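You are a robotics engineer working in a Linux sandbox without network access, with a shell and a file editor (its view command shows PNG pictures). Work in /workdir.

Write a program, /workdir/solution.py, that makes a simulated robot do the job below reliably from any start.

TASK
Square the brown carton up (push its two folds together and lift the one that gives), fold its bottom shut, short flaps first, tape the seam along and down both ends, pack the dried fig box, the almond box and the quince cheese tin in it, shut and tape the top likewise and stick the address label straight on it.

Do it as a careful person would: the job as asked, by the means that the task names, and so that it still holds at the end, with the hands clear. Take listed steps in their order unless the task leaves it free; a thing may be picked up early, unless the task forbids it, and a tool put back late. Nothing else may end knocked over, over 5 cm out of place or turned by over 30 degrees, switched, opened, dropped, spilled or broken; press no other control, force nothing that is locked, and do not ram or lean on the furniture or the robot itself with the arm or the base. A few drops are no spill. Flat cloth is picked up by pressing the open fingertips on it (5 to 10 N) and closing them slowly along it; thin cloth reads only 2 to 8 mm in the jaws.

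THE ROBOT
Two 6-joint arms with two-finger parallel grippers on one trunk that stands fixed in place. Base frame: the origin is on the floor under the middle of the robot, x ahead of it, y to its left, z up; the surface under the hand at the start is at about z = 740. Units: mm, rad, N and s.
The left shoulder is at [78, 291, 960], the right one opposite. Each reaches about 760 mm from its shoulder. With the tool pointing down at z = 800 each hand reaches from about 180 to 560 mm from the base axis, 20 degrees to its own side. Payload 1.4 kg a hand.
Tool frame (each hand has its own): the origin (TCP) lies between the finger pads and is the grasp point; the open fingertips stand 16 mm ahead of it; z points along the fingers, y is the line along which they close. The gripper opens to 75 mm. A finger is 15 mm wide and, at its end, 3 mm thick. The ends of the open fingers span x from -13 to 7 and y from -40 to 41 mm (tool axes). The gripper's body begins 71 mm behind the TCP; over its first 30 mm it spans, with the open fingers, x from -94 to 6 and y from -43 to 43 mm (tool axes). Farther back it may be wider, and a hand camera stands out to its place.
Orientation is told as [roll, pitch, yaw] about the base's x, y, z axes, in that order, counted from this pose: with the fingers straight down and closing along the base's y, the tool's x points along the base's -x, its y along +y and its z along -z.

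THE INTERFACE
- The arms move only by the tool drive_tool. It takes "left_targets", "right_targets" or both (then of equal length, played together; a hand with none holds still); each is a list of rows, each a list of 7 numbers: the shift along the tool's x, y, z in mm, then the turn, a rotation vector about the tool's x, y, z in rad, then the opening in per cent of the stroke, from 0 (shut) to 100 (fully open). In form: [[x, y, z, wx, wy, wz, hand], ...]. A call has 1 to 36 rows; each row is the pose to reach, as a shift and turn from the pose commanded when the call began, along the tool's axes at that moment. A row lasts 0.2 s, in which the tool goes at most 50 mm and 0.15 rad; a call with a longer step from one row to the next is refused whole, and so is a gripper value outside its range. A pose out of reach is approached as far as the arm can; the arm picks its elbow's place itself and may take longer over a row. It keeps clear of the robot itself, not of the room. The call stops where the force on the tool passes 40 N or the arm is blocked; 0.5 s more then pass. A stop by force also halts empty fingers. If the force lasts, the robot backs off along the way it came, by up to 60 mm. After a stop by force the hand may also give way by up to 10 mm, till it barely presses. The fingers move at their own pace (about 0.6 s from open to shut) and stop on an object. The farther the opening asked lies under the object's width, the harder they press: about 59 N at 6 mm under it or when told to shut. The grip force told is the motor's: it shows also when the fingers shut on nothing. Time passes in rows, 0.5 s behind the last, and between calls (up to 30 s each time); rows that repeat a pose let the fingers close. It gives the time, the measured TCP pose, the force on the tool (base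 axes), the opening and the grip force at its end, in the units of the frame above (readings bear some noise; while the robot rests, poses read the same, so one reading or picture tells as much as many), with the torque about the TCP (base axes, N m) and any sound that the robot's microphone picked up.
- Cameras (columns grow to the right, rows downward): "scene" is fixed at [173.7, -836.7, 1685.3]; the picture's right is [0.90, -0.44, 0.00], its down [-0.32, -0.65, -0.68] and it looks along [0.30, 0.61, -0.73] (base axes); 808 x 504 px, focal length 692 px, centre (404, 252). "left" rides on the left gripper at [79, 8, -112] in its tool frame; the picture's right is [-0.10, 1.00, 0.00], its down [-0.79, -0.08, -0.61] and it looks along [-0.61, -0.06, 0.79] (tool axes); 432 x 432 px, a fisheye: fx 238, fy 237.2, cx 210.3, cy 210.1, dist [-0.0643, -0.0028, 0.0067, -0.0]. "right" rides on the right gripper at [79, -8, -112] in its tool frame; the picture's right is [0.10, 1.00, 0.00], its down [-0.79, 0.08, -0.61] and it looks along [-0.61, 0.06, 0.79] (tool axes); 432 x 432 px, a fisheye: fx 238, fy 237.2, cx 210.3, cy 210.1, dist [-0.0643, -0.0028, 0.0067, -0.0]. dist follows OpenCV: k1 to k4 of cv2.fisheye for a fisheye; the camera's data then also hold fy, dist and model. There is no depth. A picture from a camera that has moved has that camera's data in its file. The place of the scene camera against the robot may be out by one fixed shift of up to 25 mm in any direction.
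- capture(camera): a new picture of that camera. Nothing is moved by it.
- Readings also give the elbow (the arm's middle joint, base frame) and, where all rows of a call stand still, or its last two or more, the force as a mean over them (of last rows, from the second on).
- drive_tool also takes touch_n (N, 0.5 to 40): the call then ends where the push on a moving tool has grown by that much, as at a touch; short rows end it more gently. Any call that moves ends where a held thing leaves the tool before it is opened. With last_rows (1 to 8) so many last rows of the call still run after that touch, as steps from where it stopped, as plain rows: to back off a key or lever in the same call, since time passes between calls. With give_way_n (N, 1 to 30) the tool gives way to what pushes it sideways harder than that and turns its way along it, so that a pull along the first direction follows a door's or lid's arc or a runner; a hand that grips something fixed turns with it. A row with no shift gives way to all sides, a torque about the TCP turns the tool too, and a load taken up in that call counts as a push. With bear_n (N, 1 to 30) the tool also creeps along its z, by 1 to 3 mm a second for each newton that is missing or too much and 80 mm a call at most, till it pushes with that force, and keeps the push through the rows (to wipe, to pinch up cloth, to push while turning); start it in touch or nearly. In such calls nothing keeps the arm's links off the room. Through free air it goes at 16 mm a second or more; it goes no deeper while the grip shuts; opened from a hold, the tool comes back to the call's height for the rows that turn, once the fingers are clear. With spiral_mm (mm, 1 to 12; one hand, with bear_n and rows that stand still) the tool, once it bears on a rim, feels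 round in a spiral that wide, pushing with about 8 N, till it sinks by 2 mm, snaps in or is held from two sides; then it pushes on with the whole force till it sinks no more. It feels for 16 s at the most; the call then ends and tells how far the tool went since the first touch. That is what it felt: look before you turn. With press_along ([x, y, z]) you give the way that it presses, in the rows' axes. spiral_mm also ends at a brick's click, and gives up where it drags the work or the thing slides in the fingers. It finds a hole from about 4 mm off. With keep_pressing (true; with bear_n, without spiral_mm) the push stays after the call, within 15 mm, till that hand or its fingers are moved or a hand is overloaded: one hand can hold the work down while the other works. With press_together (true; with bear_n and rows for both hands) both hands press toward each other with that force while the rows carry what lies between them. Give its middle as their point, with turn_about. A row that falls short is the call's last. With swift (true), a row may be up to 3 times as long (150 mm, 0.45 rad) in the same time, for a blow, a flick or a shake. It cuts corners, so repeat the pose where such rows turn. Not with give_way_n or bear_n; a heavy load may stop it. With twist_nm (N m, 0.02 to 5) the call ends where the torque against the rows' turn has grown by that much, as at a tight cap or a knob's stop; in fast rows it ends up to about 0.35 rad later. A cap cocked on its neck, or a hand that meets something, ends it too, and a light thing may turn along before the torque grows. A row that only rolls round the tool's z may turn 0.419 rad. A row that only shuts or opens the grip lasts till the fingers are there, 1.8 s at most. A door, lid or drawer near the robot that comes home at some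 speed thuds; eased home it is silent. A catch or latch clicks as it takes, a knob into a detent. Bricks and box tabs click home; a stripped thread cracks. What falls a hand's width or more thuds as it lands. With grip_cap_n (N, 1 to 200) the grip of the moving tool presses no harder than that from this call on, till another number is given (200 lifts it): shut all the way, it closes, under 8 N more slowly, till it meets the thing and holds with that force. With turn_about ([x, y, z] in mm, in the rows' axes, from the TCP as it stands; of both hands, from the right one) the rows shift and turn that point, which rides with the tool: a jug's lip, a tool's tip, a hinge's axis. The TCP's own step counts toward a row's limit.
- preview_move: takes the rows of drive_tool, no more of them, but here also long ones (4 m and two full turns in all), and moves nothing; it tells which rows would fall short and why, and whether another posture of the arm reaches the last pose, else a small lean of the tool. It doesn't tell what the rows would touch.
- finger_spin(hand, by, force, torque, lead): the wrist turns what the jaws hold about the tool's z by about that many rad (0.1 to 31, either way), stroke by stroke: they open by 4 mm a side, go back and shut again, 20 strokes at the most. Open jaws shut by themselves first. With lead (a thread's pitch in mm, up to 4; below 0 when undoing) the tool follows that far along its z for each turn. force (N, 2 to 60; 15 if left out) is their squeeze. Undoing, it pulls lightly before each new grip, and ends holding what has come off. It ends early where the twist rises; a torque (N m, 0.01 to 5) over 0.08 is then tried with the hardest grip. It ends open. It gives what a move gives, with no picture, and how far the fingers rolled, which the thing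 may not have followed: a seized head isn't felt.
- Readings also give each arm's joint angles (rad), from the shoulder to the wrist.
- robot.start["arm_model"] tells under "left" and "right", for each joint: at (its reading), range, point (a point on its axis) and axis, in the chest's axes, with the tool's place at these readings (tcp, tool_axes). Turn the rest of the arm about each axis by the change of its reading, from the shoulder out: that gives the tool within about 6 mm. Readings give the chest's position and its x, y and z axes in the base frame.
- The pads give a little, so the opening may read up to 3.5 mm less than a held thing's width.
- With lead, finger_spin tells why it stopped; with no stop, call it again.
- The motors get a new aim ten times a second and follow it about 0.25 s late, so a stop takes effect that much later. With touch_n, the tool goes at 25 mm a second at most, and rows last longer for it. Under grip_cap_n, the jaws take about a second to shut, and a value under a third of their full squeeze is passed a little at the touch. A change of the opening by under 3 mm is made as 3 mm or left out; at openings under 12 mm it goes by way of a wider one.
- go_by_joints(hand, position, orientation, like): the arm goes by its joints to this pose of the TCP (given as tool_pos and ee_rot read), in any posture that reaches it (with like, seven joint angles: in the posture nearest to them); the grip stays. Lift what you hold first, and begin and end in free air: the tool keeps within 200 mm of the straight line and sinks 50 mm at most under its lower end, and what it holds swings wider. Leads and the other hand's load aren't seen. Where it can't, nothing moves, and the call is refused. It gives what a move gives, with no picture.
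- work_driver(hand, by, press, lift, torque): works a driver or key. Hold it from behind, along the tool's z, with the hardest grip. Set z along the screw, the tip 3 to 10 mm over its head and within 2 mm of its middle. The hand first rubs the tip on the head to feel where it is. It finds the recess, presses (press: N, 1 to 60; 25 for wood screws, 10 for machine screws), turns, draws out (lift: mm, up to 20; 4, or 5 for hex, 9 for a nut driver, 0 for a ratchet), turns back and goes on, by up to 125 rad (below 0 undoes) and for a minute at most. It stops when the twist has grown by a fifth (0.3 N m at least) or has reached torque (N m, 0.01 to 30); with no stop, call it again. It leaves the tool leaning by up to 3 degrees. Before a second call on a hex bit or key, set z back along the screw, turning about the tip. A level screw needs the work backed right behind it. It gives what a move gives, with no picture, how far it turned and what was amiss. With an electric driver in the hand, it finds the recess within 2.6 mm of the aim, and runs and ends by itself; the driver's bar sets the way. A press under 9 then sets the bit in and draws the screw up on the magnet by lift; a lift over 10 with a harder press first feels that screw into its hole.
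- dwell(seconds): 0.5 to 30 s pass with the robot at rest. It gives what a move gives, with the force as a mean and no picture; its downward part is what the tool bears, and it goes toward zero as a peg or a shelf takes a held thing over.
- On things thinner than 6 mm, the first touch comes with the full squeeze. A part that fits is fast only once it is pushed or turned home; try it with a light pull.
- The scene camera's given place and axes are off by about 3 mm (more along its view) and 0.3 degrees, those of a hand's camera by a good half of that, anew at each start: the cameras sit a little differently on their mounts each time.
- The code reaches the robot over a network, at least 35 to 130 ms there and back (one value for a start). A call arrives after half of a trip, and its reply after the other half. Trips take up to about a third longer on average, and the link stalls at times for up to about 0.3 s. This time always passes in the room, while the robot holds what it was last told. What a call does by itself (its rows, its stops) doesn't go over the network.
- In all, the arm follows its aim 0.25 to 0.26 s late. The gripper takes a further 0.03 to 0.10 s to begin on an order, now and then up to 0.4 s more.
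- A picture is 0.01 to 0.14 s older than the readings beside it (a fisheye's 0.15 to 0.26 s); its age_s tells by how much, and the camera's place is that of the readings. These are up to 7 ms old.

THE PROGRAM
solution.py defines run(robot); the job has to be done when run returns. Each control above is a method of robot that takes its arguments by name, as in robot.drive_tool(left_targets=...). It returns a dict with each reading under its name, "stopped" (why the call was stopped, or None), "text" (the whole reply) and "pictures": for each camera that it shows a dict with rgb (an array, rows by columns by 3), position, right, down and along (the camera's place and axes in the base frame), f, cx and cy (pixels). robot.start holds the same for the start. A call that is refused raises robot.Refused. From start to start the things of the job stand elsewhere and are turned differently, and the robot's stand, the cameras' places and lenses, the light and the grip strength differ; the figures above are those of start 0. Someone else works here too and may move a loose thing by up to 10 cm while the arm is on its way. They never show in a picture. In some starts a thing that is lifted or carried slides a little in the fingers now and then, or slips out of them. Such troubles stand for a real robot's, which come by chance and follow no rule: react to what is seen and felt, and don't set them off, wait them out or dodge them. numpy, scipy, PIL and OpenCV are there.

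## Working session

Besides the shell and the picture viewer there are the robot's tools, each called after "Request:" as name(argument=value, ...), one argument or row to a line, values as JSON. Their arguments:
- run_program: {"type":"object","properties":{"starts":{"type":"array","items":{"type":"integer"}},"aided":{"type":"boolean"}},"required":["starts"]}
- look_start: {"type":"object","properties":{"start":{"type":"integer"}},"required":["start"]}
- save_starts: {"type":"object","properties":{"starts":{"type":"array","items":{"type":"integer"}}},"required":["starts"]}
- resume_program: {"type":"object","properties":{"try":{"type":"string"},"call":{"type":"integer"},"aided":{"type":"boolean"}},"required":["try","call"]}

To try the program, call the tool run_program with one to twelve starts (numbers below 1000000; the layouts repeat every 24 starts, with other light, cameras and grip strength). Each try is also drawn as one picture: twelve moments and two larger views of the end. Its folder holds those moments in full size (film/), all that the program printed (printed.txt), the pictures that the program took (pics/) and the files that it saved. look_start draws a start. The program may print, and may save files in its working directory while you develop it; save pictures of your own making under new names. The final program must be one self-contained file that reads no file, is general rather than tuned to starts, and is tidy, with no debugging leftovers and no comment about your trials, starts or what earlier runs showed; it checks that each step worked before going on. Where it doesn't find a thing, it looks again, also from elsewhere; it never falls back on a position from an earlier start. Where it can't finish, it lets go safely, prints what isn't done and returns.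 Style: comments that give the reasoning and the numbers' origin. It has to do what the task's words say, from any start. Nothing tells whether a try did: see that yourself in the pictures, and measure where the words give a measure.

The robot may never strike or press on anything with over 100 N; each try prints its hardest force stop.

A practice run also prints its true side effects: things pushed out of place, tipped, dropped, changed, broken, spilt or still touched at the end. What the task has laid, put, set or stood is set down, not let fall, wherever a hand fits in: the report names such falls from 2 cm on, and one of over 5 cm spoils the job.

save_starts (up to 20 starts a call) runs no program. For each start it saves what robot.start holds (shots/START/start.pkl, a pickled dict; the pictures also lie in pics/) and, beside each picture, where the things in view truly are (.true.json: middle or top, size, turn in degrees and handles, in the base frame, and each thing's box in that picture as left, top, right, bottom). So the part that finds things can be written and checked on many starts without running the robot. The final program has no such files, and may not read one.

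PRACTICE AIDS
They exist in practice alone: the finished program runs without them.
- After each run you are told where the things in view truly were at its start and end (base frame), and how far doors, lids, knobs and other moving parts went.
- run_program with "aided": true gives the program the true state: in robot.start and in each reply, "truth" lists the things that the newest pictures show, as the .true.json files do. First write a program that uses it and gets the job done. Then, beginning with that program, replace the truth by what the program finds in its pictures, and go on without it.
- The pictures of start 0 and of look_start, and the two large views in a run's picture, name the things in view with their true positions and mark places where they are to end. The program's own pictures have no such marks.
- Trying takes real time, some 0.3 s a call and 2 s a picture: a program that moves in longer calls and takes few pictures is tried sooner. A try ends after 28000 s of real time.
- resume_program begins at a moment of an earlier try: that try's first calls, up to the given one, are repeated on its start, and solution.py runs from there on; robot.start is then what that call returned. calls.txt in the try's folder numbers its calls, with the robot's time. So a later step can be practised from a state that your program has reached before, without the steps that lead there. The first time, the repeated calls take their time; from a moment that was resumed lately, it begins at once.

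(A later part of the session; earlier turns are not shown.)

```bash
cd /workdir && cat src/h_flaps.py src/i_tape.py
```

```text
# ---------------------------------------------------------------- folding the flaps

TIP_END = vec(-2, 0, 16)      # middle of the shut fingertips' end face


def spring_back(angle):
    """Where a flap comes to rest after it was bent this far (measured from 50 to 155 degrees)."""
    return max(0.62 * (angle - 10 * DEG), 0)


def flap_hold(c, wall, side, angle=0.0, lean=52 * DEG, off=40, radius=55):
    """A grip on an open flap, 20 mm deep, from a hand that leans along it: upright, it would be out of reach."""
    _, along, out, _ = c.wall(wall)
    edge = c.R[:, 2] * np.cos(angle) - out * np.sin(angle)
    return to(c.on_flap(wall, angle, radius, -BOARD / 2) + along * side * off,
              axes(-edge * np.cos(lean) - along * side * np.sin(lean), along * side))


def shift_open(rig, xy, yaw):
    """Moves the standing carton by one of its open long flaps."""
    def ways(wall, side):
        c = rig.carton
        return [flap_hold(c.moved(c.p[:2] + (xy - c.p[:2]) * t, c.yaw + wrap(yaw - c.yaw) * t), wall, side)
                for t in np.linspace(0, 1, 5)]

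    plan = lambda *o: [backed(ways(*o)[0], 65), *ways(*o), backed(ways(*o)[-1], 65)]
    plans = [(*rig.choose(h, [(0, w, SIDE[h]) for w in ('far', 'near')], plan, list(rig.things.values()), other=False), h)
             for h in HANDS]
    print('shift', plans)
    share, how, hand = max(plans, key=lambda plan: plan[0])
    rig.arm[hand].spot = NOTHING
    rig.travel(hand, backed(ways(*how)[0], 65, 45))
    look(rig, hand, 'flap')
    rig.move(hand, ways(*how)[0], speed=10)
    rig.move(hand, to(gap=0), hold=4)
    rig.move(hand, *[to(p + 5 * Z, R) for p, R, *_ in ways(*how)], ways(*how)[-1], speed=12, turn=0.08, hold=1)
    rig.carton = rig.carton.moved(xy, yaw)
    leave_flap(rig, hand)
    return look(rig, hand, 'shifted')


def leave_flap(rig, hand):
    rig.move(hand, to(gap=40), hold=2)
    rig.move(hand, backed(rig.arm[hand].aim, 65), speed=14)
    rig.arm[hand].spot = TIP


def crease(rig, hand, wall, last):
    """Folds a flap inward with the fingertips on its edge.

    A push on its face would slide the empty carton away. Pressing down on the edge folds it with a force that the
    table takes, and adds the friction for the 1.2 N inward that get it started.
    """
    long = wall in ('near', 'far')

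    def way(angle, lean, pitch, camera, off, lift=0.0, down=0.0, inward=0.0, gap=None):
        _, along, out, _ = rig.carton.wall(wall)
        lean = min(lean + angle / 5, max(lean, 20 * DEG))
        R = rot(out * pitch) @ axes(-Z * np.cos(lean) - out * np.sin(lean), camera * out)
        return tip_at(rig.carton.on_flap(wall, angle, FLAP) + along * off + lift * Z, R, TIP_END, gap,
                      -down * Z - inward * out)

    # The tips' end face holds best on the edge when the hand leans outward a little.
    first = rig.carton.flaps[UP, wall]
    options = [(abs(lean - 14) / 120 + abs(pitch) / 150 + abs(off) / 1500, lean * DEG, pitch * DEG, camera, off)
               for lean, pitch, camera, off in product(range(-26, 27, 5), range(-24, 25, 6), (1, -1),
                                                       (0, -35, 35, -70, 70) if long else (0, -25, 25))]
    # Forces measured on a long flap; a short one is 0.7 times as stiff.
    down = lambda a: (1.0 if long else 0.8) * np.interp(a / DEG, [0, 35, 60, 90], [9, 9, 7.5, 4.5])
    inward = lambda a: np.interp(a / DEG, [0, 15, 60, 90], [0, 1.2, 0.5, 0])
    plan = lambda *o: [way(first, *o, lift=12)] + [way(a, *o, down=down(a)) for a in np.linspace(first, last, 4)]
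    giving = [(UP, w) for w in WALLS if w == wall or rig.carton.flaps[UP, w] > 30 * DEG]
    share, how = rig.choose(hand, options, plan, rig.room(giving), 0)
    print('crease', wall, hand, round(share, 2), np.round(vec(*how[:2]) / DEG), how[2:])
    rig.arm[hand].spot = TIP_END
    rig.travel(hand, way(first, *how, lift=12, gap=0))
    rig.settle(hand)
    first = look(rig, hand, 'edge').flaps[UP, wall]
    rig.move(hand, way(first, *how, lift=1), speed=5, hold=1)
    arc = np.linspace(first, last, int((last - first) / (7 * DEG)) + 2)
    for part in (arc[:1], arc[1:3], arc[3:5], arc[5:]):
        rig.move(hand, *[way(a, *how, down=down(a), inward=inward(a)) for a in part], speed=6, hold=1)
        show(rig, hand, f'arc {part[-1] / DEG:.0f}')
    show(rig, hand, 'creased'); peek(rig, 'scene', 'creased')
    rest = spring_back(last)
    rig.move(hand, way(last - 10 * DEG, *how, down=2), way((last + rest) / 2, *how, lift=3), way(rest, *how, lift=8),
             way(rest, *how, lift=25), speed=10)
    rig.carton = rig.carton.bent(wall, rest)
    return look(rig, hand, 'free')


def overbend(rig, hand, wall, last=16, dwell=0):
    """Bends a creased short flap on to 160 degrees, so that it comes to rest level and the long ones pass over it.

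    One finger pushes it down while the other stands outside the wall; shutting them then leaves the carton in place.
    """
    def way(height, inside, gap, lean, off, down=0.0):
        middle, along, out, _ = rig.carton.wall(wall)
        R = axes(-Z * np.cos(lean) + along * np.sin(lean), -along)
        return tip_at(middle + Z * (CREASE[wall] + height) + along * off - out * (inside - gap / 2), R, TIP, gap,
                      -down * Z)

    options = [(abs(lean - 4) / 100, lean * DEG, off) for lean, off in product(range(0, 21, 4), range(-40, -9, 5))]
    plan = lambda *o: [way(60, 38, 52, *o), way(-35, 38, 52, *o)]
    share, how = rig.choose(hand, options, plan, rig.room([(UP, wall), wall]), 52, room=10)
    print('overbend', wall, hand, round(share, 2), how)
    rig.arm[hand].spot = TIP
    rig.travel(hand, way(62, 38, 52, *how))
    rig.settle(hand)
    look(rig, hand, 'over')
    rig.move(hand, way(42, 38, 52, *how), way(25, 38, 52, *how, 5), way(0, 38, 52, *how, 6), way(-15, 38, 52, *how, 5),
             way(-35, 38, 42, *how, 3), speed=7, hold=1)
    show(rig, hand, 'down'); peek(rig, hand, 'down')
    rig.move(hand, *[way(-35, gap - 2, gap, *how, 2) for gap in np.linspace(42, last, 5)[1:]], hold=3)
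    show(rig, hand, 'squeezed'); print('   grasp', rig.reply[hand + '_grasp_force']); peek(rig, hand, 'squeezed')
    if dwell: rig.wait(dwell)
    rig.move(hand, way(-33, 28, 34, *how, 2), way(-20, 34, 44, *how, 1), way(25, 34, 44, *how), speed=10)
    rig.carton = rig.carton.bent(wall, SQUARE)
    return look(rig, hand, 'free')


def fold_long(rig, wall):
    """Bends a long flap down in a grip at its end. The push downward keeps the light carton from tipping."""
    def way(angle, side, lean, off, last, down=0.0):
        p, R, *_ = flap_hold(rig.carton, wall, side, angle, lean, off, 60)
        return to(p, R, None, -down * Z)

    first = rig.carton.flaps[UP, wall]
    plan = lambda *o: ([backed(way(first, *o), 55), backed(way(spring_back(o[-1]), *o), 55)]
                       + [way(a, *o, 8) for a in np.linspace(first, o[-1], 5)])
    boxes = rig.room([(UP, w) for w in (wall, 'left', 'right')])
    plans = [(*rig.choose(h, [((85 - last) / 40 + abs(lean - 60) / 200, SIDE[h], lean * DEG, off, last * DEG)
                              for lean, off, last in product(range(45, 81, 5), (70, 85), range(60, 86, 5))],
                          plan, boxes, 10, room=3, other=False), h) for h in HANDS]
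    print('long', wall, [(round(s, 2), o[0], round(o[1] / DEG), o[2], round(o[3] / DEG), h) for s, o, h in plans])
    share, how, hand = max(plans, key=lambda plan: plan[0] + plan[1][-1])
    rig.arm[hand].spot = NOTHING
    rig.travel(hand, backed(way(first, *how), 55, 40))
    first = look(rig, hand, 'flap').flaps[UP, wall]
    rig.move(hand, way(first, *how), speed=10)
    rig.move(hand, to(gap=0), hold=4)
    last = how[-1]
    for a, b in ((first, 25 * DEG), (25 * DEG, 50 * DEG), (50 * DEG, last)):
        rig.move(hand, *[way(t, *how, 8) for t in np.linspace(a, b, 4)], speed=8, turn=0.07, hold=1)
    show(rig, hand, 'long'); peek(rig, hand, 'long')
    rig.wait(15)
    rest = spring_back(last)
    rig.move(hand, *[way(t, *how, down) for t, down in zip(np.linspace(last, rest, 4), (6, 4, 2, 0))], speed=8)
    rig.carton = rig.carton.bent(wall, rest)
    rig.move(hand, to(gap=20), hold=2)
    rig.move(hand, backed(rig.arm[hand].aim, 55), speed=14)
    look(rig, hand, 'free')
    return hand


def seam(c):
    """Middle of the lid, and as rows the directions along the seam (leftward), across it (to the robot), and up."""
    along = level(c.yaw + np.pi / 2)
    return c.p + Z * LID, np.array([along, np.cross(Z, along), Z])


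def hold_shut(rig):
    """The open left hand comes down on both long flaps and stays, leaning away from where the tape begins."""
    spot = vec(6, 0, 16)

    def way(at, lean, twist, height, gap=None, down=0.0, off=0.0):
        middle, (along, across, _) = seam(rig.carton)
        R = Rz(twist) @ axes(-Z * np.cos(lean) - along * np.sin(lean), along)
        return tip_at(middle + along * at + across * off + Z * height, R, spot, gap, -down * Z)

    options = [(abs(at - 50) / 200 + abs(lean - 30) / 40 + twist / 60, at, lean * DEG, twist * DEG)
               for at, lean, twist in product((35, 50, 65, 80), (26, 30, 33, 36), (0, 8, 16, 24))]
    rig.arm['left'].spot = spot
    share, how = rig.choose('left', options, lambda *o: [way(*o, 68), way(*o, 0, down=14)], [], 72)
    print('straddle', round(share, 2), how[0], np.round(vec(*how[1:]) / DEG))
    off = FLAP / 2 * (np.sin(rig.carton.flaps[UP, 'far']) - np.sin(rig.carton.flaps[UP, 'near']))
    rig.travel('left', way(*how, 68, 72, off=off))
    rig.settle('left')
    look(rig, 'left', 'straddle')
    rig.move('left', way(*how, 46, off=off), speed=8)
    rig.move('left', way(*how, 34, down=6, off=off / 2), way(*how, 20, 60, 11), way(*how, 8, 40, 13),
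             way(*how, 0, down=14), speed=4, hold=2)
    show(rig, 'left', 'straddle')
    rig.carton = rig.carton.bent('near', SQUARE).bent('far', SQUARE)
    return look(rig, 'left', 'shut')


# ---------------------------------------------------------------- the tape gun

# The gun's frame, measured in the pictures: origin in the roll's hub, x to its front, z up as it lies on its side.
ROLLER, ROLLER_RADIUS = vec(107, -61, 0), 12.5
HANDLE_Y, HANDLE_WIDTH = -25.0, 22.0
GUN_HEIGHT = TABLE + 29       # of the hub, lying
GUN_BALLS = np.array([(28 * np.cos(a), 28 * np.sin(a), 0, 30) for a in np.arange(7) * 2 * np.pi / 7]
                     + [(x, HANDLE_Y, 0, 17) for x in (-70, -100, -125, -150, -175)]
                     + [(x, -50, z, 15) for x in (55, 80, 105) for z in (-14, 14)])
# The hand's pose in that frame. The wrist only rolls far enough for taping with its camera toward the gun's front,
# and only reaches the gun where it lies with the camera toward its rear.
CARRY = vec(-95, HANDLE_Y, -6), axes(-Z, -X)
WORK = vec(-80, HANDLE_Y, -6), axes(-Z, X)


def gun_box(pose):
    return Box(pose[0] + pose[1] @ vec(-36.5, -8, 0), pose[1], (310, 130, 58))


def on_gun(pose, grip, above=0.0, gap=None):
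    return to(pose[0] + pose[1] @ grip[0] + Z * above, pose[1] @ grip[1], gap)


def carry_gun(rig, grip):
    arm, inside = rig.arm['right'], lambda p: (p - grip[0]) @ grip[1]
    arm.held = np.c_[inside(GUN_BALLS[:, :3]), GUN_BALLS[:, 3]]
    arm.load, arm.spot, arm.width = (5, inside(vec(0, -15, 0))), inside(ROLLER), HANDLE_WIDTH


def take_gun(rig, pose, grip):
    rig.travel('right', on_gun(pose, grip, 70, 50))
    rig.settle('right')
    rig.move('right', on_gun(pose, grip), speed=12, hold=1)
    rig.move('right', to(gap=0), hold=4)
    carry_gun(rig, grip)
    del rig.things['gun']
    rig.move('right', on_gun(pose, grip, 45), speed=10, hold=1)


def put_gun(rig, pose, grip):
    rig.travel('right', on_gun(pose, grip, 45))
    rig.move('right', on_gun(pose, grip, 2), speed=7)
    rig.arm['right'].empty()
    rig.move('right', to(), hold=1)
    rig.move('right', to(gap=50), hold=2)
    rig.things['gun'] = gun_box(pose)
    rig.move('right', on_gun(pose, grip, 70), speed=20)


def roller_at(c, grip, place, tilt, push=NOTHING):
    """The roller's middle at this place (along, across, above) from the lid's middle; tilt leans the handle ahead."""
    middle, S = seam(c)
    front = -Z * np.cos(tilt) - S[0] * np.sin(tilt)
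    G = np.column_stack([front, np.cross(S[1], front), S[1]])
    return to(middle + place @ S + G @ (grip[0] - ROLLER), G @ grip[1], None, push @ S)


def hold_beside(rig, path):
    """The shut left hand presses on the near long flap, out of the way of the right arm along this path."""
    right = rig.arm['right']
    sweep = Balls(*right.balls(right.joints(np.array([w[0] for w in path]), np.array([w[1] for w in path]))))
    middle, (along, across, _) = seam(rig.carton)

    def way(at, back, aside, roll, height=0.0, down=0.0):
        return tip_at(middle + along * at + across * 52 + Z * height, rot(vec(aside, back, 0)) @ Rz(roll) @ DOWN,
                      TIP_END, 0, -down * Z)

    # The tips grip on the lid at leans of up to 32 degrees.
    options = [(np.hypot(back, aside) / 150 + abs(at) / 600, at, back * DEG, aside * DEG, roll * DEG)
               for at, back, aside, roll in product((-40, -15, 10, 35), (-24, -16, -8, 0), (-20, -10, 0, 10), (-40, 0, 40))]
    share, how = rig.choose('left', options, lambda *o: [way(*o, 25), way(*o, 0, 13)], [sweep], 0, room=35, other=False)
    print('beside', round(share, 2), how[0], np.round(vec(*how[1:]) / DEG))
    rig.arm['left'].spot = TIP_END
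    rig.travel('left', way(*how, 25))
    rig.settle('left')
    rig.move('left', way(*how, 0), speed=6)
    rig.move('left', way(*how, -2, 13), hold=1)
    show(rig, 'left', 'beside')


def lift_left(rig):
    rig.move('left', to(push=NOTHING), to(rig.arm['left'].aim[0] + 35 * Z), speed=10)
    rig.travel('left', to(vec(330, 440, 1280), axes(vec(1, 0.3, -0.3), -Z)))


def lay_tape(rig):
    """Rolls the tape up the right wall, along the seam and down the left wall, and cuts it there."""
    c, end, r, tail, steep = rig.carton, LONG / 2 + BOARD, ROLLER_RADIUS, 55, 86
    middle, S = seam(c)
    trim = np.zeros(3)

    def ways(*stages):
        return [roller_at(c, WORK, vec(t, 0, z) + trim, tilt * DEG, vec(ahead, 0, up)) for t, z, tilt, ahead, up in stages]

    def roll(*stages, free=(1, 1, 1), speed=5, tag=''):
        """Stages are (along, above, tilt in degrees, push along, push up). The soft arm is corrected where it is free."""
        rig.move('right', *ways(*stages), speed=speed, turn=0.06, hold=1)
        place = S @ (rig.point('right', rig.arm['right'].spot) - middle)
        error = place - vec(stages[-1][0], 0, stages[-1][1])
        print(f'{tag:6s} t={rig.reply["time"]:.0f} at {np.round(place,1)} err {np.round(error,1)} feel {np.round(S@rig.feel("right"),1)} trim {np.round(trim)}')
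        trim[:] = np.clip(trim - 0.8 * error * free, -12, 12)
        return place

    wall, top = (0, 1, 1), (1, 1, 0)
    rig.travel('right', *ways((-end - r - 25, -tail, 0, 0, 0)))
    rig.settle('right')
    peek(rig, 'right', 'ready')
    roll((-end - r - 4, -tail, 0, 0, 0), tag='near')
    trim[0] = 0
    roll((-end - r + 2, -tail, 0, 0, 0), (-end - r + 9, -tail, 0, 5.5, 0), free=wall, tag='press')
    roll((-end - r + 9, -30, 0, 5.5, 0.7), free=wall, tag='up')
    roll((-end - r + 8, -12, 0, 4.5, 0.7), free=wall, tag='up')
    ahead = roll((-end - r + 6, -4, 0, 2, 0.7), free=wall, tag='up')[0] + end + r
    for k in range(8):
        place = roll((-end - r + ahead + 4 * k, min(3 + 4 * k, r + 2), 0, 1.8, 0.3), free=(0, 1, 0), tag='edge')
        if place[0] - ahead > -end + 3 or (DRY and k == 4): break
    trim[2] = 0
    peek(rig, 'right', 'edge')
    roll((place[0] + 3, r, 0, 1.3, -2.5), free=top, tag='top')
    for t in (-end + 35, -end + 55, -end + 80):
        roll((t, r, 0, 1, -6), free=top, tag='top')
    lift_left(rig)
    for t, tilt, down in ((0, 18, 6), (35, 38, 5.5), (65, 58, 5), (end - 14, steep, 4.5)):
        roll((t, r, tilt, 1, -down), free=top, tag='top')
    peek(rig, 'scene', 'top')
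    hold_beside(rig, ways((end - 14, r, steep, 0, 0), (end + r + 10, 0, steep, 0, 0), (end + r, -tail, steep, 0, 0),
                          (end + r + 25, -tail, steep, 0, 0)))
    peek(rig, 'scene', 'beside'); keep(rig, 'end', trim)
    height = roll((end - 8, r, steep, 1, -2.5), free=top, tag='top')[2]
    for k in range(8):
        place = roll((end - 2 + 5 * k, height - min(2 * k, 8), steep, 1, -2), free=(0, 1, 0), tag='edge')
        if place[2] < height - 12 or (DRY and k == 4): break
    for z, push in ((-8, 0.5), (-22, 1.5), (-30, 4), (-tail, 4.5)):
        roll((end + r - 3 - push, z, steep, -push, -0.7), free=wall, tag='wall')
    peek(rig, 'scene', 'wall'); peek(rig, 'right', 'wall'); keep(rig, 'down', trim)
    roll((end + r + 12, -tail, steep, 0, 0), free=(0, 0, 0), tag='off')
    lift_left(rig)
    for out, z in ((15, -tail), (50, -10), (60, 40), (60, 70)):
        roll((end + r + out, z, 35, 0, 0), free=(0, 0, 0), speed=12, tag='cut')
        if 'snap' in rig.reply.get('heard', ''):
            break
    look(rig, 'scene', 'cut')
```

```bash
cd /workdir && cat src/j_turn.py src/k_pack.py src/l_label.py dev/dev.py
```

```text
# ---------------------------------------------------------------- turning the carton over

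def tumble(rig, spot, ahead, y, yaw, stop=None):
    """Tips the carton a quarter turn away from the robot, pinched between the fingertips on its short walls.

    spot is the pinched place, as (ahead, up) from the lower far edge. It lies on the line from that edge through the
    centre of gravity, so that the carton hangs by it with this edge down. The edge slides while the carton is raised
    and lowered, and sticks while it goes over the top; the hands roll along with it.
    """
    c, force = rig.carton, 5.5
    forward = level(c.yaw)
    corners = np.vstack([box.corners() for box in c.boxes()])
    centre = c.p + forward * (((corners - c.p) @ forward).max() + spot[0])
    centre[2] = TABLE + spot[1]
    radius, first = norm(spot), np.arctan2(*spot)
    rise, fall = -10 * DEG, 26 * DEG

    def state(angle):
        """The middle between the fingertips and the carton's yaw when the spot has come round to this angle."""
        share = min((angle - first) / (rise - first), 1)
        swing = radius * (np.sin(np.clip(angle, rise, fall)) - np.sin(rise))
        p = centre + (vec(ahead, y, 0) - centre) * share + level(yaw) * swing
        return vec(p[0], p[1], TABLE + radius * np.cos(angle)), c.yaw + (yaw - c.yaw) * share

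    def way(hand, how, angle, off=0.0, push=0.0, bear=0.0, place=None):
        lean, roll = how
        p, turn = place or state(angle)
        out = level(turn + np.pi / 2) * SIDE[hand]
        # The tips only grip on an upright face while the fingers point less than 17 degrees downward.
        R = axes(level(turn) * np.sin(lean) - out * np.cos(lean) - Z * 0.17, -Z) @ Rz(SIDE[hand] * (roll + first - angle))
        return tip_at(p + out * (LONG / 2 + BOARD + 2 + off), R, TIP_END, 0, Z * bear - out * push)

    angles = np.linspace(first, first + SQUARE, 13)
    options = [(lean / 200 + abs(roll - 45) / 400, (lean * DEG, roll * DEG))
               for lean, roll in product(range(0, 46, 5), range(0, 91, 15))]
    how = {}
    for hand in HANDS:
        rig.arm[hand].spot = TIP_END
        plan = lambda o: ([way(hand, o, a, 0, force) for a in angles[::2]] + [way(hand, o, a, 30) for a in angles[::12]])
        share, (how[hand],) = rig.choose(hand, options, plan, list(rig.things.values()), 0, room=15, other=False)
        print('tumble', hand, round(share, 2), np.round(vec(*how[hand]) / DEG))
    both = lambda angles, *a, **k: {h: [way(h, how[h], angle, *a, **k) for angle in angles] for h in HANDS}
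    for hand in HANDS:
        rig.travel(hand, way(hand, how[hand], first, 30))
        rig.settle(hand)
    rig.go(**both([first], 8), speed=10)
    rig.go(**both([first], -2), speed=3)
    rig.go(**both([first], -3, force), hold=1)
    for part, bear in ((angles[1:4], 1.0), (angles[4:7], 0.3), (angles[7:10], 0.0), (angles[10:], 0.5)):
        rig.go(**both(part, -3, force, bear), speed=9, turn=0.07, hold=1)
        show(rig, 'left', 'tumble'); show(rig, 'right'); peek(rig, 'scene', f'{(part[-1] - first) / DEG:.0f}')
    p, _ = state(angles[-1])
    if stop is not None:
        p = vec(*stop, p[2])
    rig.go(**both(angles[-1:], -3, force, place=(p - 3 * Z, yaw)), speed=10, hold=1)
    rig.go(**both(angles[-1:], 0, place=(p, yaw)))
    rig.go(**both(angles[-1:], 30, place=(p, yaw)), speed=8)
    turn = Rz(yaw) @ Ry(SQUARE) @ Rz(-c.yaw)
    rig.carton = c.but(p=p + turn @ (c.p - centre), R=turn @ c.R)


def turn_over(rig):
    tumble(rig, vec(-118, 165), 400, -20, 0)
    look(rig, 'scene', 'lying'); keep(rig, 'lying')
    tumble(rig, vec(-98, 113), 400, -10, 0)
    rig.carton = standing(rig.carton.p[:2], rig.carton.yaw, True)
    look(rig, 'scene', 'over')


# ---------------------------------------------------------------- the goods

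GOODS = {'fig': vec(100, 52, 36), 'almond': vec(85, 50, 34), 'tin': vec(52, 52, 44)}
# Where each is set down: across and along the carton, and the hand's tilt, which keeps it off the far wall. The tin
# stays 50 mm from the end, under the short flap's sweep. The near ones cannot be tilted, for the wrist's motor.
PLACES = {'fig': (37, -18, 20 * DEG), 'almond': (-20, -46, -DEG), 'tin': (-20, 29, -DEG)}
# Hand and camera are 203 mm long and only fit in, with 9 mm to spare, when leaning and this far off the middle.
PITCH, OFF_MIDDLE = 18 * DEG, 31


def grip_on(size, pitch, off, depth=18):
    """The hand's pose in the frame of a box or tin: across its width, the tips `depth` below its top."""
    R = axes(vec(np.sin(pitch), 0, -np.cos(pitch)), X)
    return vec(off, 0, size[2] / 2 - depth) - R @ TIP, R


def carry(rig, hand, size, grip):
    arm, r = rig.arm[hand], size[2] / 2
    inside = [vec(x, y, 0) for x in np.linspace(r - size[0] / 2, size[0] / 2 - r, 4) for y in (r - size[1] / 2, size[1] / 2 - r)]
    arm.held = np.c_[(np.array(inside) - grip[0]) @ grip[1], np.full(8, r + 2)]
    arm.load, arm.width = (1.5, -grip[0] @ grip[1]), size[1]


def pick(rig, hand, name, grip):
    """Lifts one of the goods; the camera may point to either of its ends."""
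    box, size = rig.things[name], GOODS[name]

    def way(turn, height=0.0, gap=None):
        R = box.R @ Rz(turn)
        return to(box.centre + R @ grip[0] + height * Z, R @ grip[1], gap)

    turns = np.arange(0, 360, 15 if name == 'tin' else 180) * DEG
    share, (turn,) = rig.choose(hand, [(0, t) for t in turns], lambda t: [way(t, 65), way(t)], rig.room([name]), OPEN)
    print('pick', name, round(share, 2), round(turn / DEG))
    rig.travel(hand, way(turn, 65, OPEN))
    rig.settle(hand)
    peek(rig, hand, 'over ' + name, True)
    rig.move(hand, way(turn), speed=12, hold=1)
    rig.grip(hand, 0, 30)
    del rig.things[name]
    carry(rig, hand, size, grip)
    rig.move(hand, way(turn, 65), speed=12, hold=1)
    show(rig, hand, 'lifted'); peek(rig, hand, 'held ' + name, True)


def pack(rig, hand, name):
    """Sets one of the goods on the carton's floor."""
    size, (across, along, tilt) = GOODS[name], PLACES[name]
    grip = grip_on(size, PITCH, OFF_MIDDLE + along * SIDE[hand] if name != 'tin' else 0, 15)

    def way(height, gap=None):
        c = rig.carton
        # Above the rim, where the arm is at its longest, the hand leans toward the robot.
        R = c.R @ Ry(-np.interp(height, [45, 130], [tilt, 8 * DEG])) @ Rz(-SIDE[hand] * SQUARE)
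        low = size[1] / 2 * abs(np.sin(tilt)) + size[2] / 2 * np.cos(tilt)
        p = c.place(np.interp(height, [45, 130], [across, 5]), along, 2 * BOARD - LID + low + height)
        return to(p + R @ grip[0], R @ grip[1], gap)

    pick(rig, hand, name, grip)
    rig.travel(hand, way(200))
    rig.settle(hand)
    look(rig, hand, 'over carton')
    rig.move(hand, way(130), way(85), speed=12, hold=1)
    show(rig, hand, 'half'); peek(rig, hand, 'half')
    rig.move(hand, way(45), speed=8, hold=1)
    show(rig, hand, '45')
    rig.settle(hand)
    rig.move(hand, way(4), speed=7, hold=1)
    show(rig, hand, 'down'); peek(rig, hand, 'down'); peek(rig, 'scene', 'down', True)
    rig.arm[hand].empty()
    rig.move(hand, to(gap=size[1] + 7), hold=3)
    rig.move(hand, way(45), way(130), way(175), speed=12)
    T = peek(rig, hand, 'packed')
    for k, t in T.items():
        if name in k: print('   in carton', np.round((vec(*t['centre']) - rig.carton.p) @ rig.carton.R), t['yaw'] - rig.carton.yaw / DEG, t.get('tilt'))
    look(rig, 'scene', 'packed')


# ---------------------------------------------------------------- the label

LABEL = vec(114, 76)
LABEL_HEIGHT = TABLE + 75
LABEL_PINCH = vec(-40, 0, 0)      # in its frame: 17 mm into the 23 mm that stand out over the feeder


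def on_label(pose, dip, swing, camera, back=0.0, above=0.0, gap=None):
    """The fingers lie over and under the label's near end; pose is its middle and the way to its far end."""
    z = Rz(pose[1] + swing) @ vec(np.cos(dip), 0, -np.sin(dip))
    return tip_at(pose[0] + Rz(pose[1]) @ LABEL_PINCH - level(pose[1] + swing) * back + Z * above,
                  axes(z, camera * np.cross(Z, z)), TIP, gap)


def stick_label(rig, pose):
    middle, (along, across, _) = seam(rig.carton)
    goal = middle, heading(-along)
    options = [(abs(dip - 15) / 100 + abs(swing) / 100, dip * DEG, swing * DEG, camera)
               for dip, swing, camera in product(range(5, 41, 5), range(-30, 31, 10), (1, -1))]
    lay = lambda height, *o: on_label(goal, 14 * DEG, *o, np.sqrt(97 ** 2 - min(height, 45) ** 2) - 97, height)
    plan = lambda dip, *o: [on_label(pose, dip, *o, 45), on_label(pose, dip, *o), on_label(pose, dip, *o, 30, 50),
                            lay(70, *o), lay(25, *o)]
    share, (dip, *how) = rig.choose('left', options, plan, rig.room(['feeder']), 30)
    print('label', share, dip / DEG, how)
    rig.arm['left'].spot = TIP
    rig.travel('left', on_label(pose, dip, *how, 45, 0, 30))
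    rig.settle('left')
    labelinfo(rig, 'left', 'before')
    rig.move('left', on_label(pose, dip, *how), speed=8, hold=1)
    labelinfo(rig, 'left', 'at')
    rig.move('left', to(gap=0), hold=4)
    show(rig, 'left', 'pinch'); labelinfo(rig, 'left', 'pinch')
    rig.move('left', on_label(pose, dip, *how, 5, 20), speed=5, hold=1)
    show(rig, 'left', 'peel'); labelinfo(rig, 'left', 'peel')
    rig.move('left', on_label(pose, dip, *how, 30, 50), on_label(pose, dip, *how, 50, 100), speed=8, hold=1)
    show(rig, 'left', 'up'); labelinfo(rig, 'left', 'up'); keep(rig, 'peeled')
    rig.arm['left'].held = np.array([(0, 0, z, 40) for z in (40, 85)])
    rig.travel('left', lay(80, *how))
    rig.settle('left')
    view(rig, 'right', middle + Z * 20, vec(-0.3, -1, 0.8), 260)
    labelinfo(rig, 'right', 'over'); labelinfo(rig, 'left', 'over'); labelinfo(rig, 'scene', 'over'); keep(rig, 'over', how)
    for h in (50, 38, 26, 14):
        rig.move('left', lay(h, *how), speed=6, hold=1)
        show(rig, 'left', 'lay'); labelinfo(rig, 'right', f'lay {h}')
    rig.arm['left'].held = None
    keep(rig, 'laid', how)

    def dab(at, height, gap=None, down=0.0):
        return tip_at(middle + along * at + Z * height, axes(-Z + 0.45 * along, along), TIP, gap, -down * Z)

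    rig.arm['right'].spot = TIP
    print(rig.judge('right', [dab(-35, 30), dab(-35, 0)], [], 45), rig.judge('right', [dab(48, 12), dab(-50, 12)], [], 45, False))
    rig.travel('right', dab(-35, 30, 45))
    rig.settle('right')
    rig.move('right', dab(-35, 0), dab(-35, -2, down=8), speed=6, hold=1)
    show(rig, 'right', 'dab'); labelinfo(rig, 'right', 'dab')
    rig.move('left', to(gap=10), hold=3)
    labelinfo(rig, 'left', 'open')
    rig.move('left', on_label(goal, 14 * DEG, *how, 25, 17), on_label(goal, 14 * DEG, *how, 60, 30), speed=6, hold=1)
    show(rig, 'left', 'out'); labelinfo(rig, 'left', 'out')
    rig.travel('left', HOME['left'])
    at = -35
    for new in (-50, -15, 5, 25, 48):
        rig.move('right', dab(at, 0), dab(at, 12), dab(new, 12), dab(new, 0), dab(new, -2, down=8), speed=6, hold=1)
        at = new
    rig.move('right', dab(at, 0), dab(at, 40), speed=10)
    view(rig, 'right', middle, vec(-0.3, -0.6, 1), 220)
    labelinfo(rig, 'right', 'done'); labelinfo(rig, 'scene', 'done')


# ================= dev only
import pickle, contextlib, time as _time
CAL6={'left': {'off': [0.003, 0.01336, -0.00106, 0.05125, 0.0129, -0.01617], 'base': [13.87, 1.57, 0.2], 'eye': [-0.78425, 0.1867, -1.87198, -0.00441, -0.00619, 0.00025]}, 'right': {'off': [0.01306, 0.00241, -0.00057, -0.0752, 0.02708, 0.02859], 'base': [-16.36, -1.68, 5.19], 'eye': [-0.72112, 0.49226, 0.93442, -0.00329, -0.0062, 0.00042]}}
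KNOWN={'arm_model','stopped','text','time','chest position','chest axes','pictures','truth','taken','stops so far'}
LOG=dict(log=[],pics=[],marks=[])
def things(t):
    if isinstance(t,dict): t=t.get('things',t)
    return {x['name']:x for x in t or []}
OCREASE={'front':55.5,'back':55.5,'left':52.,'right':52.}; OWALLS=('front','left','back','right'); END={'bottom':-1,'top':1}
class OldCarton:
    """Frame: x from the bottom to the top, y along the front wall toward the left wall, z from front to back.

    The origin is where the middle will be once it is square, fixed to the front wall.
    """

    def __init__(self, p, R, skew=np.pi / 2, flaps=None):
        self.p, self.R, self.skew = p, R, skew
        self.flaps = dict(flaps or {(e, w): 0.0 for e in END for w in OWALLS})

    def copy(self, **change):
        twin = OldCarton(self.p, self.R, self.skew, self.flaps)
        twin.__dict__.update(change)
        return twin

    def place(self, x, y, z):
        return self.p + self.R @ vec(x, y, z)

    def wall(self, name):
        """Middle, direction along it, outward normal and length of a wall, in the base frame."""
        rise = vec(0, -np.cos(self.skew), np.sin(self.skew))
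        a, b = vec(0, LONG / 2, -SHORT / 2), vec(0, -LONG / 2, -SHORT / 2)
        start, end = {'front': (b, a), 'left': (a, a + rise * SHORT), 'back': (a + rise * SHORT, b + rise * SHORT),
                      'right': (b + rise * SHORT, b)}[name]
        along = unit(end - start)
        out = np.cross(along, X)
        return self.p + self.R @ ((start + end + out * BOARD) / 2), self.R @ along, self.R @ out, norm(end - start)

    def hinge(self, end, name):
        """Middle of a flap's crease, the flap's direction when open, and the wall's outward normal."""
        middle, _, out, _ = self.wall(name)
        up = self.R[:, 0] * END[end]
        return middle + up * OCREASE[name], up, out

    def on_flap(self, end, name, angle, radius, lift=0.0):
        """A point at this radius from the crease, `lift` off the flap's outer face, with the flap at this angle."""
        crease, up, out = self.hinge(end, name)
        c, s = np.cos(angle), np.sin(angle)
        return crease + (up * c - out * s) * radius + (out * c + up * s) * (lift + BOARD / 2)

    def panels(self):
        """The twelve boards as boxes: first axis away from the carton's middle, second along the wall."""
        boxes = {}
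        for name in OWALLS:
            middle, along, out, length = self.wall(name)
            boxes[name] = Box(middle, np.column_stack([self.R[:, 0], along, out]), (2 * OCREASE[name], length, BOARD))
            for end in END:
                crease, up, _ = self.hinge(end, name)
                c, s = np.cos(self.flaps[end, name]), np.sin(self.flaps[end, name])
                R = np.column_stack([up * c - out * s, along, out * c + up * s])
                boxes[end, name] = Box(crease + R[:, 0] * FLAP / 2, R, (FLAP, length - 6, BOARD))
        return boxes

    def boxes(self):
        return list(self.panels().values())

def old_carton(T):
    c=OldCarton(np.zeros(3),np.eye(3)); c.known=set()
    for w in ('right','left','back'):
        t=T.get(f'brown carton {w} wall')
        if t: c.skew=(180-t['now'] if w=='back' else t['now'])*DEG
    A=[];B=[]
    for e in END:
        for w in OWALLS:
            t=T.get(f'brown carton {w} {e} flap')
            if t:
                c.known.add((e,w)); c.flaps[e,w]=t['now']*DEG; A+=[c.hinge(e,w)[0],c.panels()[e,w].centre]; B+=[t['pivot'],t['centre']]
    for w in OWALLS[1:]:
        t=T.get(f'brown carton {w} wall')
        if t: A.append(c.wall(w)[0]); B.append(t['centre'])
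    if len(A)<4: return None
    A=np.array(A);B=np.array(B,float); r,_=Rotation.align_vectors(B-B.mean(0),A-A.mean(0)); c.R=r.as_matrix(); c.p=B.mean(0)-c.R@A.mean(0)
    return c
def true_carton(T,like=None):
    "new-frame carton; labelled as near to `like` as can be"
    o=old_carton(T or {})
    if o is None: return None
    L=like.R if like else (np.eye(3) if abs(o.R[2,0])>.7 else Ry(-np.pi/2))
    Rs=[np.column_stack([np.cross(o.R[:,1]*sy,o.R[:,0]*sz),o.R[:,1]*sy,o.R[:,0]*sz]) for sy in(1,-1) for sz in(1,-1)]
    R=max(Rs,key=lambda R:np.trace(L.T@R)); f,b=o.wall('front')[0],o.wall('back')[0]; d=R.T@(b-f); d*=np.sign(d[0])
    c=Carton((f+b)/2,R,np.arctan2(d[0]-BOARD,-d[1]),like.flaps if like else None); c.known=set()
    for w in WALLS:
        ow=min(OWALLS,key=lambda k:norm(o.wall(k)[0]-c.wall(w)[0]))
        for e in (UP,LOW):
            oe='top' if (o.R[:,0]@R[:,2])*e>0 else 'bottom'
            if (oe,ow) in o.known: c.flaps[e,w]=o.flaps[oe,ow]; c.known.add((e,w))
    known=c.known; del c.known; true_carton.known=known
    return c
def tell(c,known=None):
    if c is None: return '-'
    f=lambda e:' '.join(f"{w[0]}{c.flaps[e,w]/DEG:.0f}" if known is None or (e,w) in known else w[0]+'?' for w in WALLS)
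    tilt=np.arccos(np.clip(c.R[2,2],-1,1))/DEG
    return f"c={np.round(c.p).astype(int)} yaw {c.yaw/DEG:.1f} skew {c.skew/DEG:.0f}"+(f" tilt {tilt:.0f} z{np.round(c.R[:,2],2)}" if tilt>1.5 else '')+f" UP {f(UP)} LOW {f(LOW)}"
def brief(t,like=None):
    c=true_carton(things(t),like); return tell(c,true_carton.known if c else None)
class Spy:
    """wraps the robot: logs every call"""
    def __init__(s,robot): s.robot=robot; s.start=robot.start; s.Refused=robot.Refused; s.n=0; s.truth=robot.start.get('truth')
    def __getattr__(s,name):
        def call(**kw):
            r=getattr(s.robot,name)(**kw); s.n+=1
            LOG['log'].append(dict(name=name,n=s.n,r={k:v for k,v in r.items() if k not in('pictures','truth')},kw={k:v for k,v in kw.items() if 'targets' not in k}))
            for k in r:
                if (k not in KNOWN and not k.startswith(('left','right','stopped'))) or 'short' in k or 'out of reach' in k: print(f'   >> #{s.n} t={r.get("time",0):.0f}',k,':',str(r[k])[:200])
            if r.get('stopped'): print(f'   STOP #{s.n}',r['stopped'][:70 if 'as was asked' in r['stopped'] else 260])
            if name=='capture': s.truth=r.get('truth')
            return r
        return call
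def show(g,h,tag=''):
    p,R=g.at(h); a=g.arm[h]; c,Q=a.aim; s=a.spot
    print(f"{tag:8s} t={g.reply['time']:.0f} {h[0]} spot {np.round(p+R@s)} err {np.round(p+R@s-c-Q@s,1)} {np.round(rotvec(R@Q.T)/DEG,1)} F {np.round(g.reply.get(h+'_mean force',g.reply[h+'_wrist_force']),1)} w {g.opening(h)}")
def peek(g,cam,tag='',quiet=False):
    r=g.robot.capture(camera=cam); p=dict(r['pictures'][cam],cam=cam,tag=tag,truth=r.get('truth'),at={h:g.at(h) for h in HANDS},q={h:g.posture(h) for h in HANDS},n=g.robot.n,prior=g.carton and dict(g.carton.__dict__),gap={h:g.opening(h) for h in HANDS})
    if cam!='scene':
        p0,Q0=g.read(cam); q,R=g.at(cam); e=g.arm[cam].eye; q=q+R@e[:3]; Q=R@rot(e[3:])@Q0.T
        p.update(position=Q@(p['position']-p0)+q,right=Q@p['right'],down=Q@p['down'],along=Q@p['along'])
    LOG['pics'].append(p)
    if not quiet: print(f"   [{len(LOG['pics'])-1} {tag}]",brief(p['truth'],g.carton))
    return things(p['truth'])
def mark(g,name,extra=None):
    st=pickle.dumps(dict(arm={h:g.arm[h].__dict__ for h in HANDS},extra=extra)); LOG['marks'].append((name,g.robot.n,st)); print(f'== mark {name} call {g.robot.n} t={g.reply["time"]:.0f}')
def run(robot):
    np.set_printoptions(suppress=True,precision=2,linewidth=200)
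    spy=Spy(robot); spy.n=N0
    with open('log.txt','w') as f, contextlib.redirect_stdout(f):
        try: exp(spy,pickle.loads(ST) if ST else None)
        except Exception:
            import traceback; traceback.print_exc(file=f)
        finally: pickle.dump(LOG,open('log.pkl','wb'))
def keep(g,name,more=None): mark(g,name,dict(c=g.carton.__dict__,things={k:b.__dict__ for k,b in g.things.items()},more=more))
def restore(robot,st):
    g=Rig(robot); g.things={'fig':Box((418,396,758),Rz(10*DEG),(100,52,36)),'almond':Box((417,288,757),Rz(-80*DEG),(85,50,34)),'tin':Box((385,-385,762),np.eye(3),(52,52,44)),'feeder':Box((610,200,779),np.eye(3),(145,120,78)),'gun':Box((514,-466,769),Rz(10*DEG),(310,130,58)),'leaflet':Box((950,-50,870),np.eye(3),(260,440,265))}
    if st:
        for h in HANDS: g.arm[h].__dict__.update(st['arm'][h])
        e=st['extra']; g.more=e.get('more')
        if 'things' in e:
            g.carton=Carton(**e['c'])
            for k,v in e['things'].items(): g.things[k]=Box(v['centre'],v['R'],v['half']*2)
            for k in set(g.things)-set(e['things']): del g.things[k]
    else:
        for h in HANDS:
            a=g.arm[h]; a.offset,a.shift,a.eye=(np.array(CAL6[h][k]) for k in('off','base','eye')); a.aim=g.at(h)
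    return g
DRY=False
def look(g,cam='scene',tag=''):
    T=peek(g,cam,tag); c=true_carton(T,g.carton) if T else None
    g.carton=c or g.carton; return g.carton
HOME={'left':to(vec(300,300,985),DOWN),'right':to(vec(320,-330,985),DOWN)}
def labelinfo(g,cam,tag):
    T=peek(g,cam,tag,True); t=T.get('address label')
    print(f'   [{len(LOG["pics"])-1} {tag}]',t and {k:v for k,v in t.items() if k not in('name','box')})
def gun_truth(T):
    t=T['red tape gun']; R=Rz(t['yaw']*DEG); return vec(*t['centre'])+R@vec(36.5,8,0),R
def inhand(g,grip):
    T=peek(g,'right','held',True); t=T.get('red tape gun')
    if not t: return 0
    P,R=g.at('right'); c=(vec(*t['centre'])-P)@R-(vec(-36.5,-8,0)-grip[0])@grip[1]; h=(vec(*t['handles'][0])-P)@R-(vec(-130,-25,0)-grip[0])@grip[1]
    print('in hand: centre',np.round(c),'handle',np.round(h),t.get('tilt')); return abs(c[2])
```

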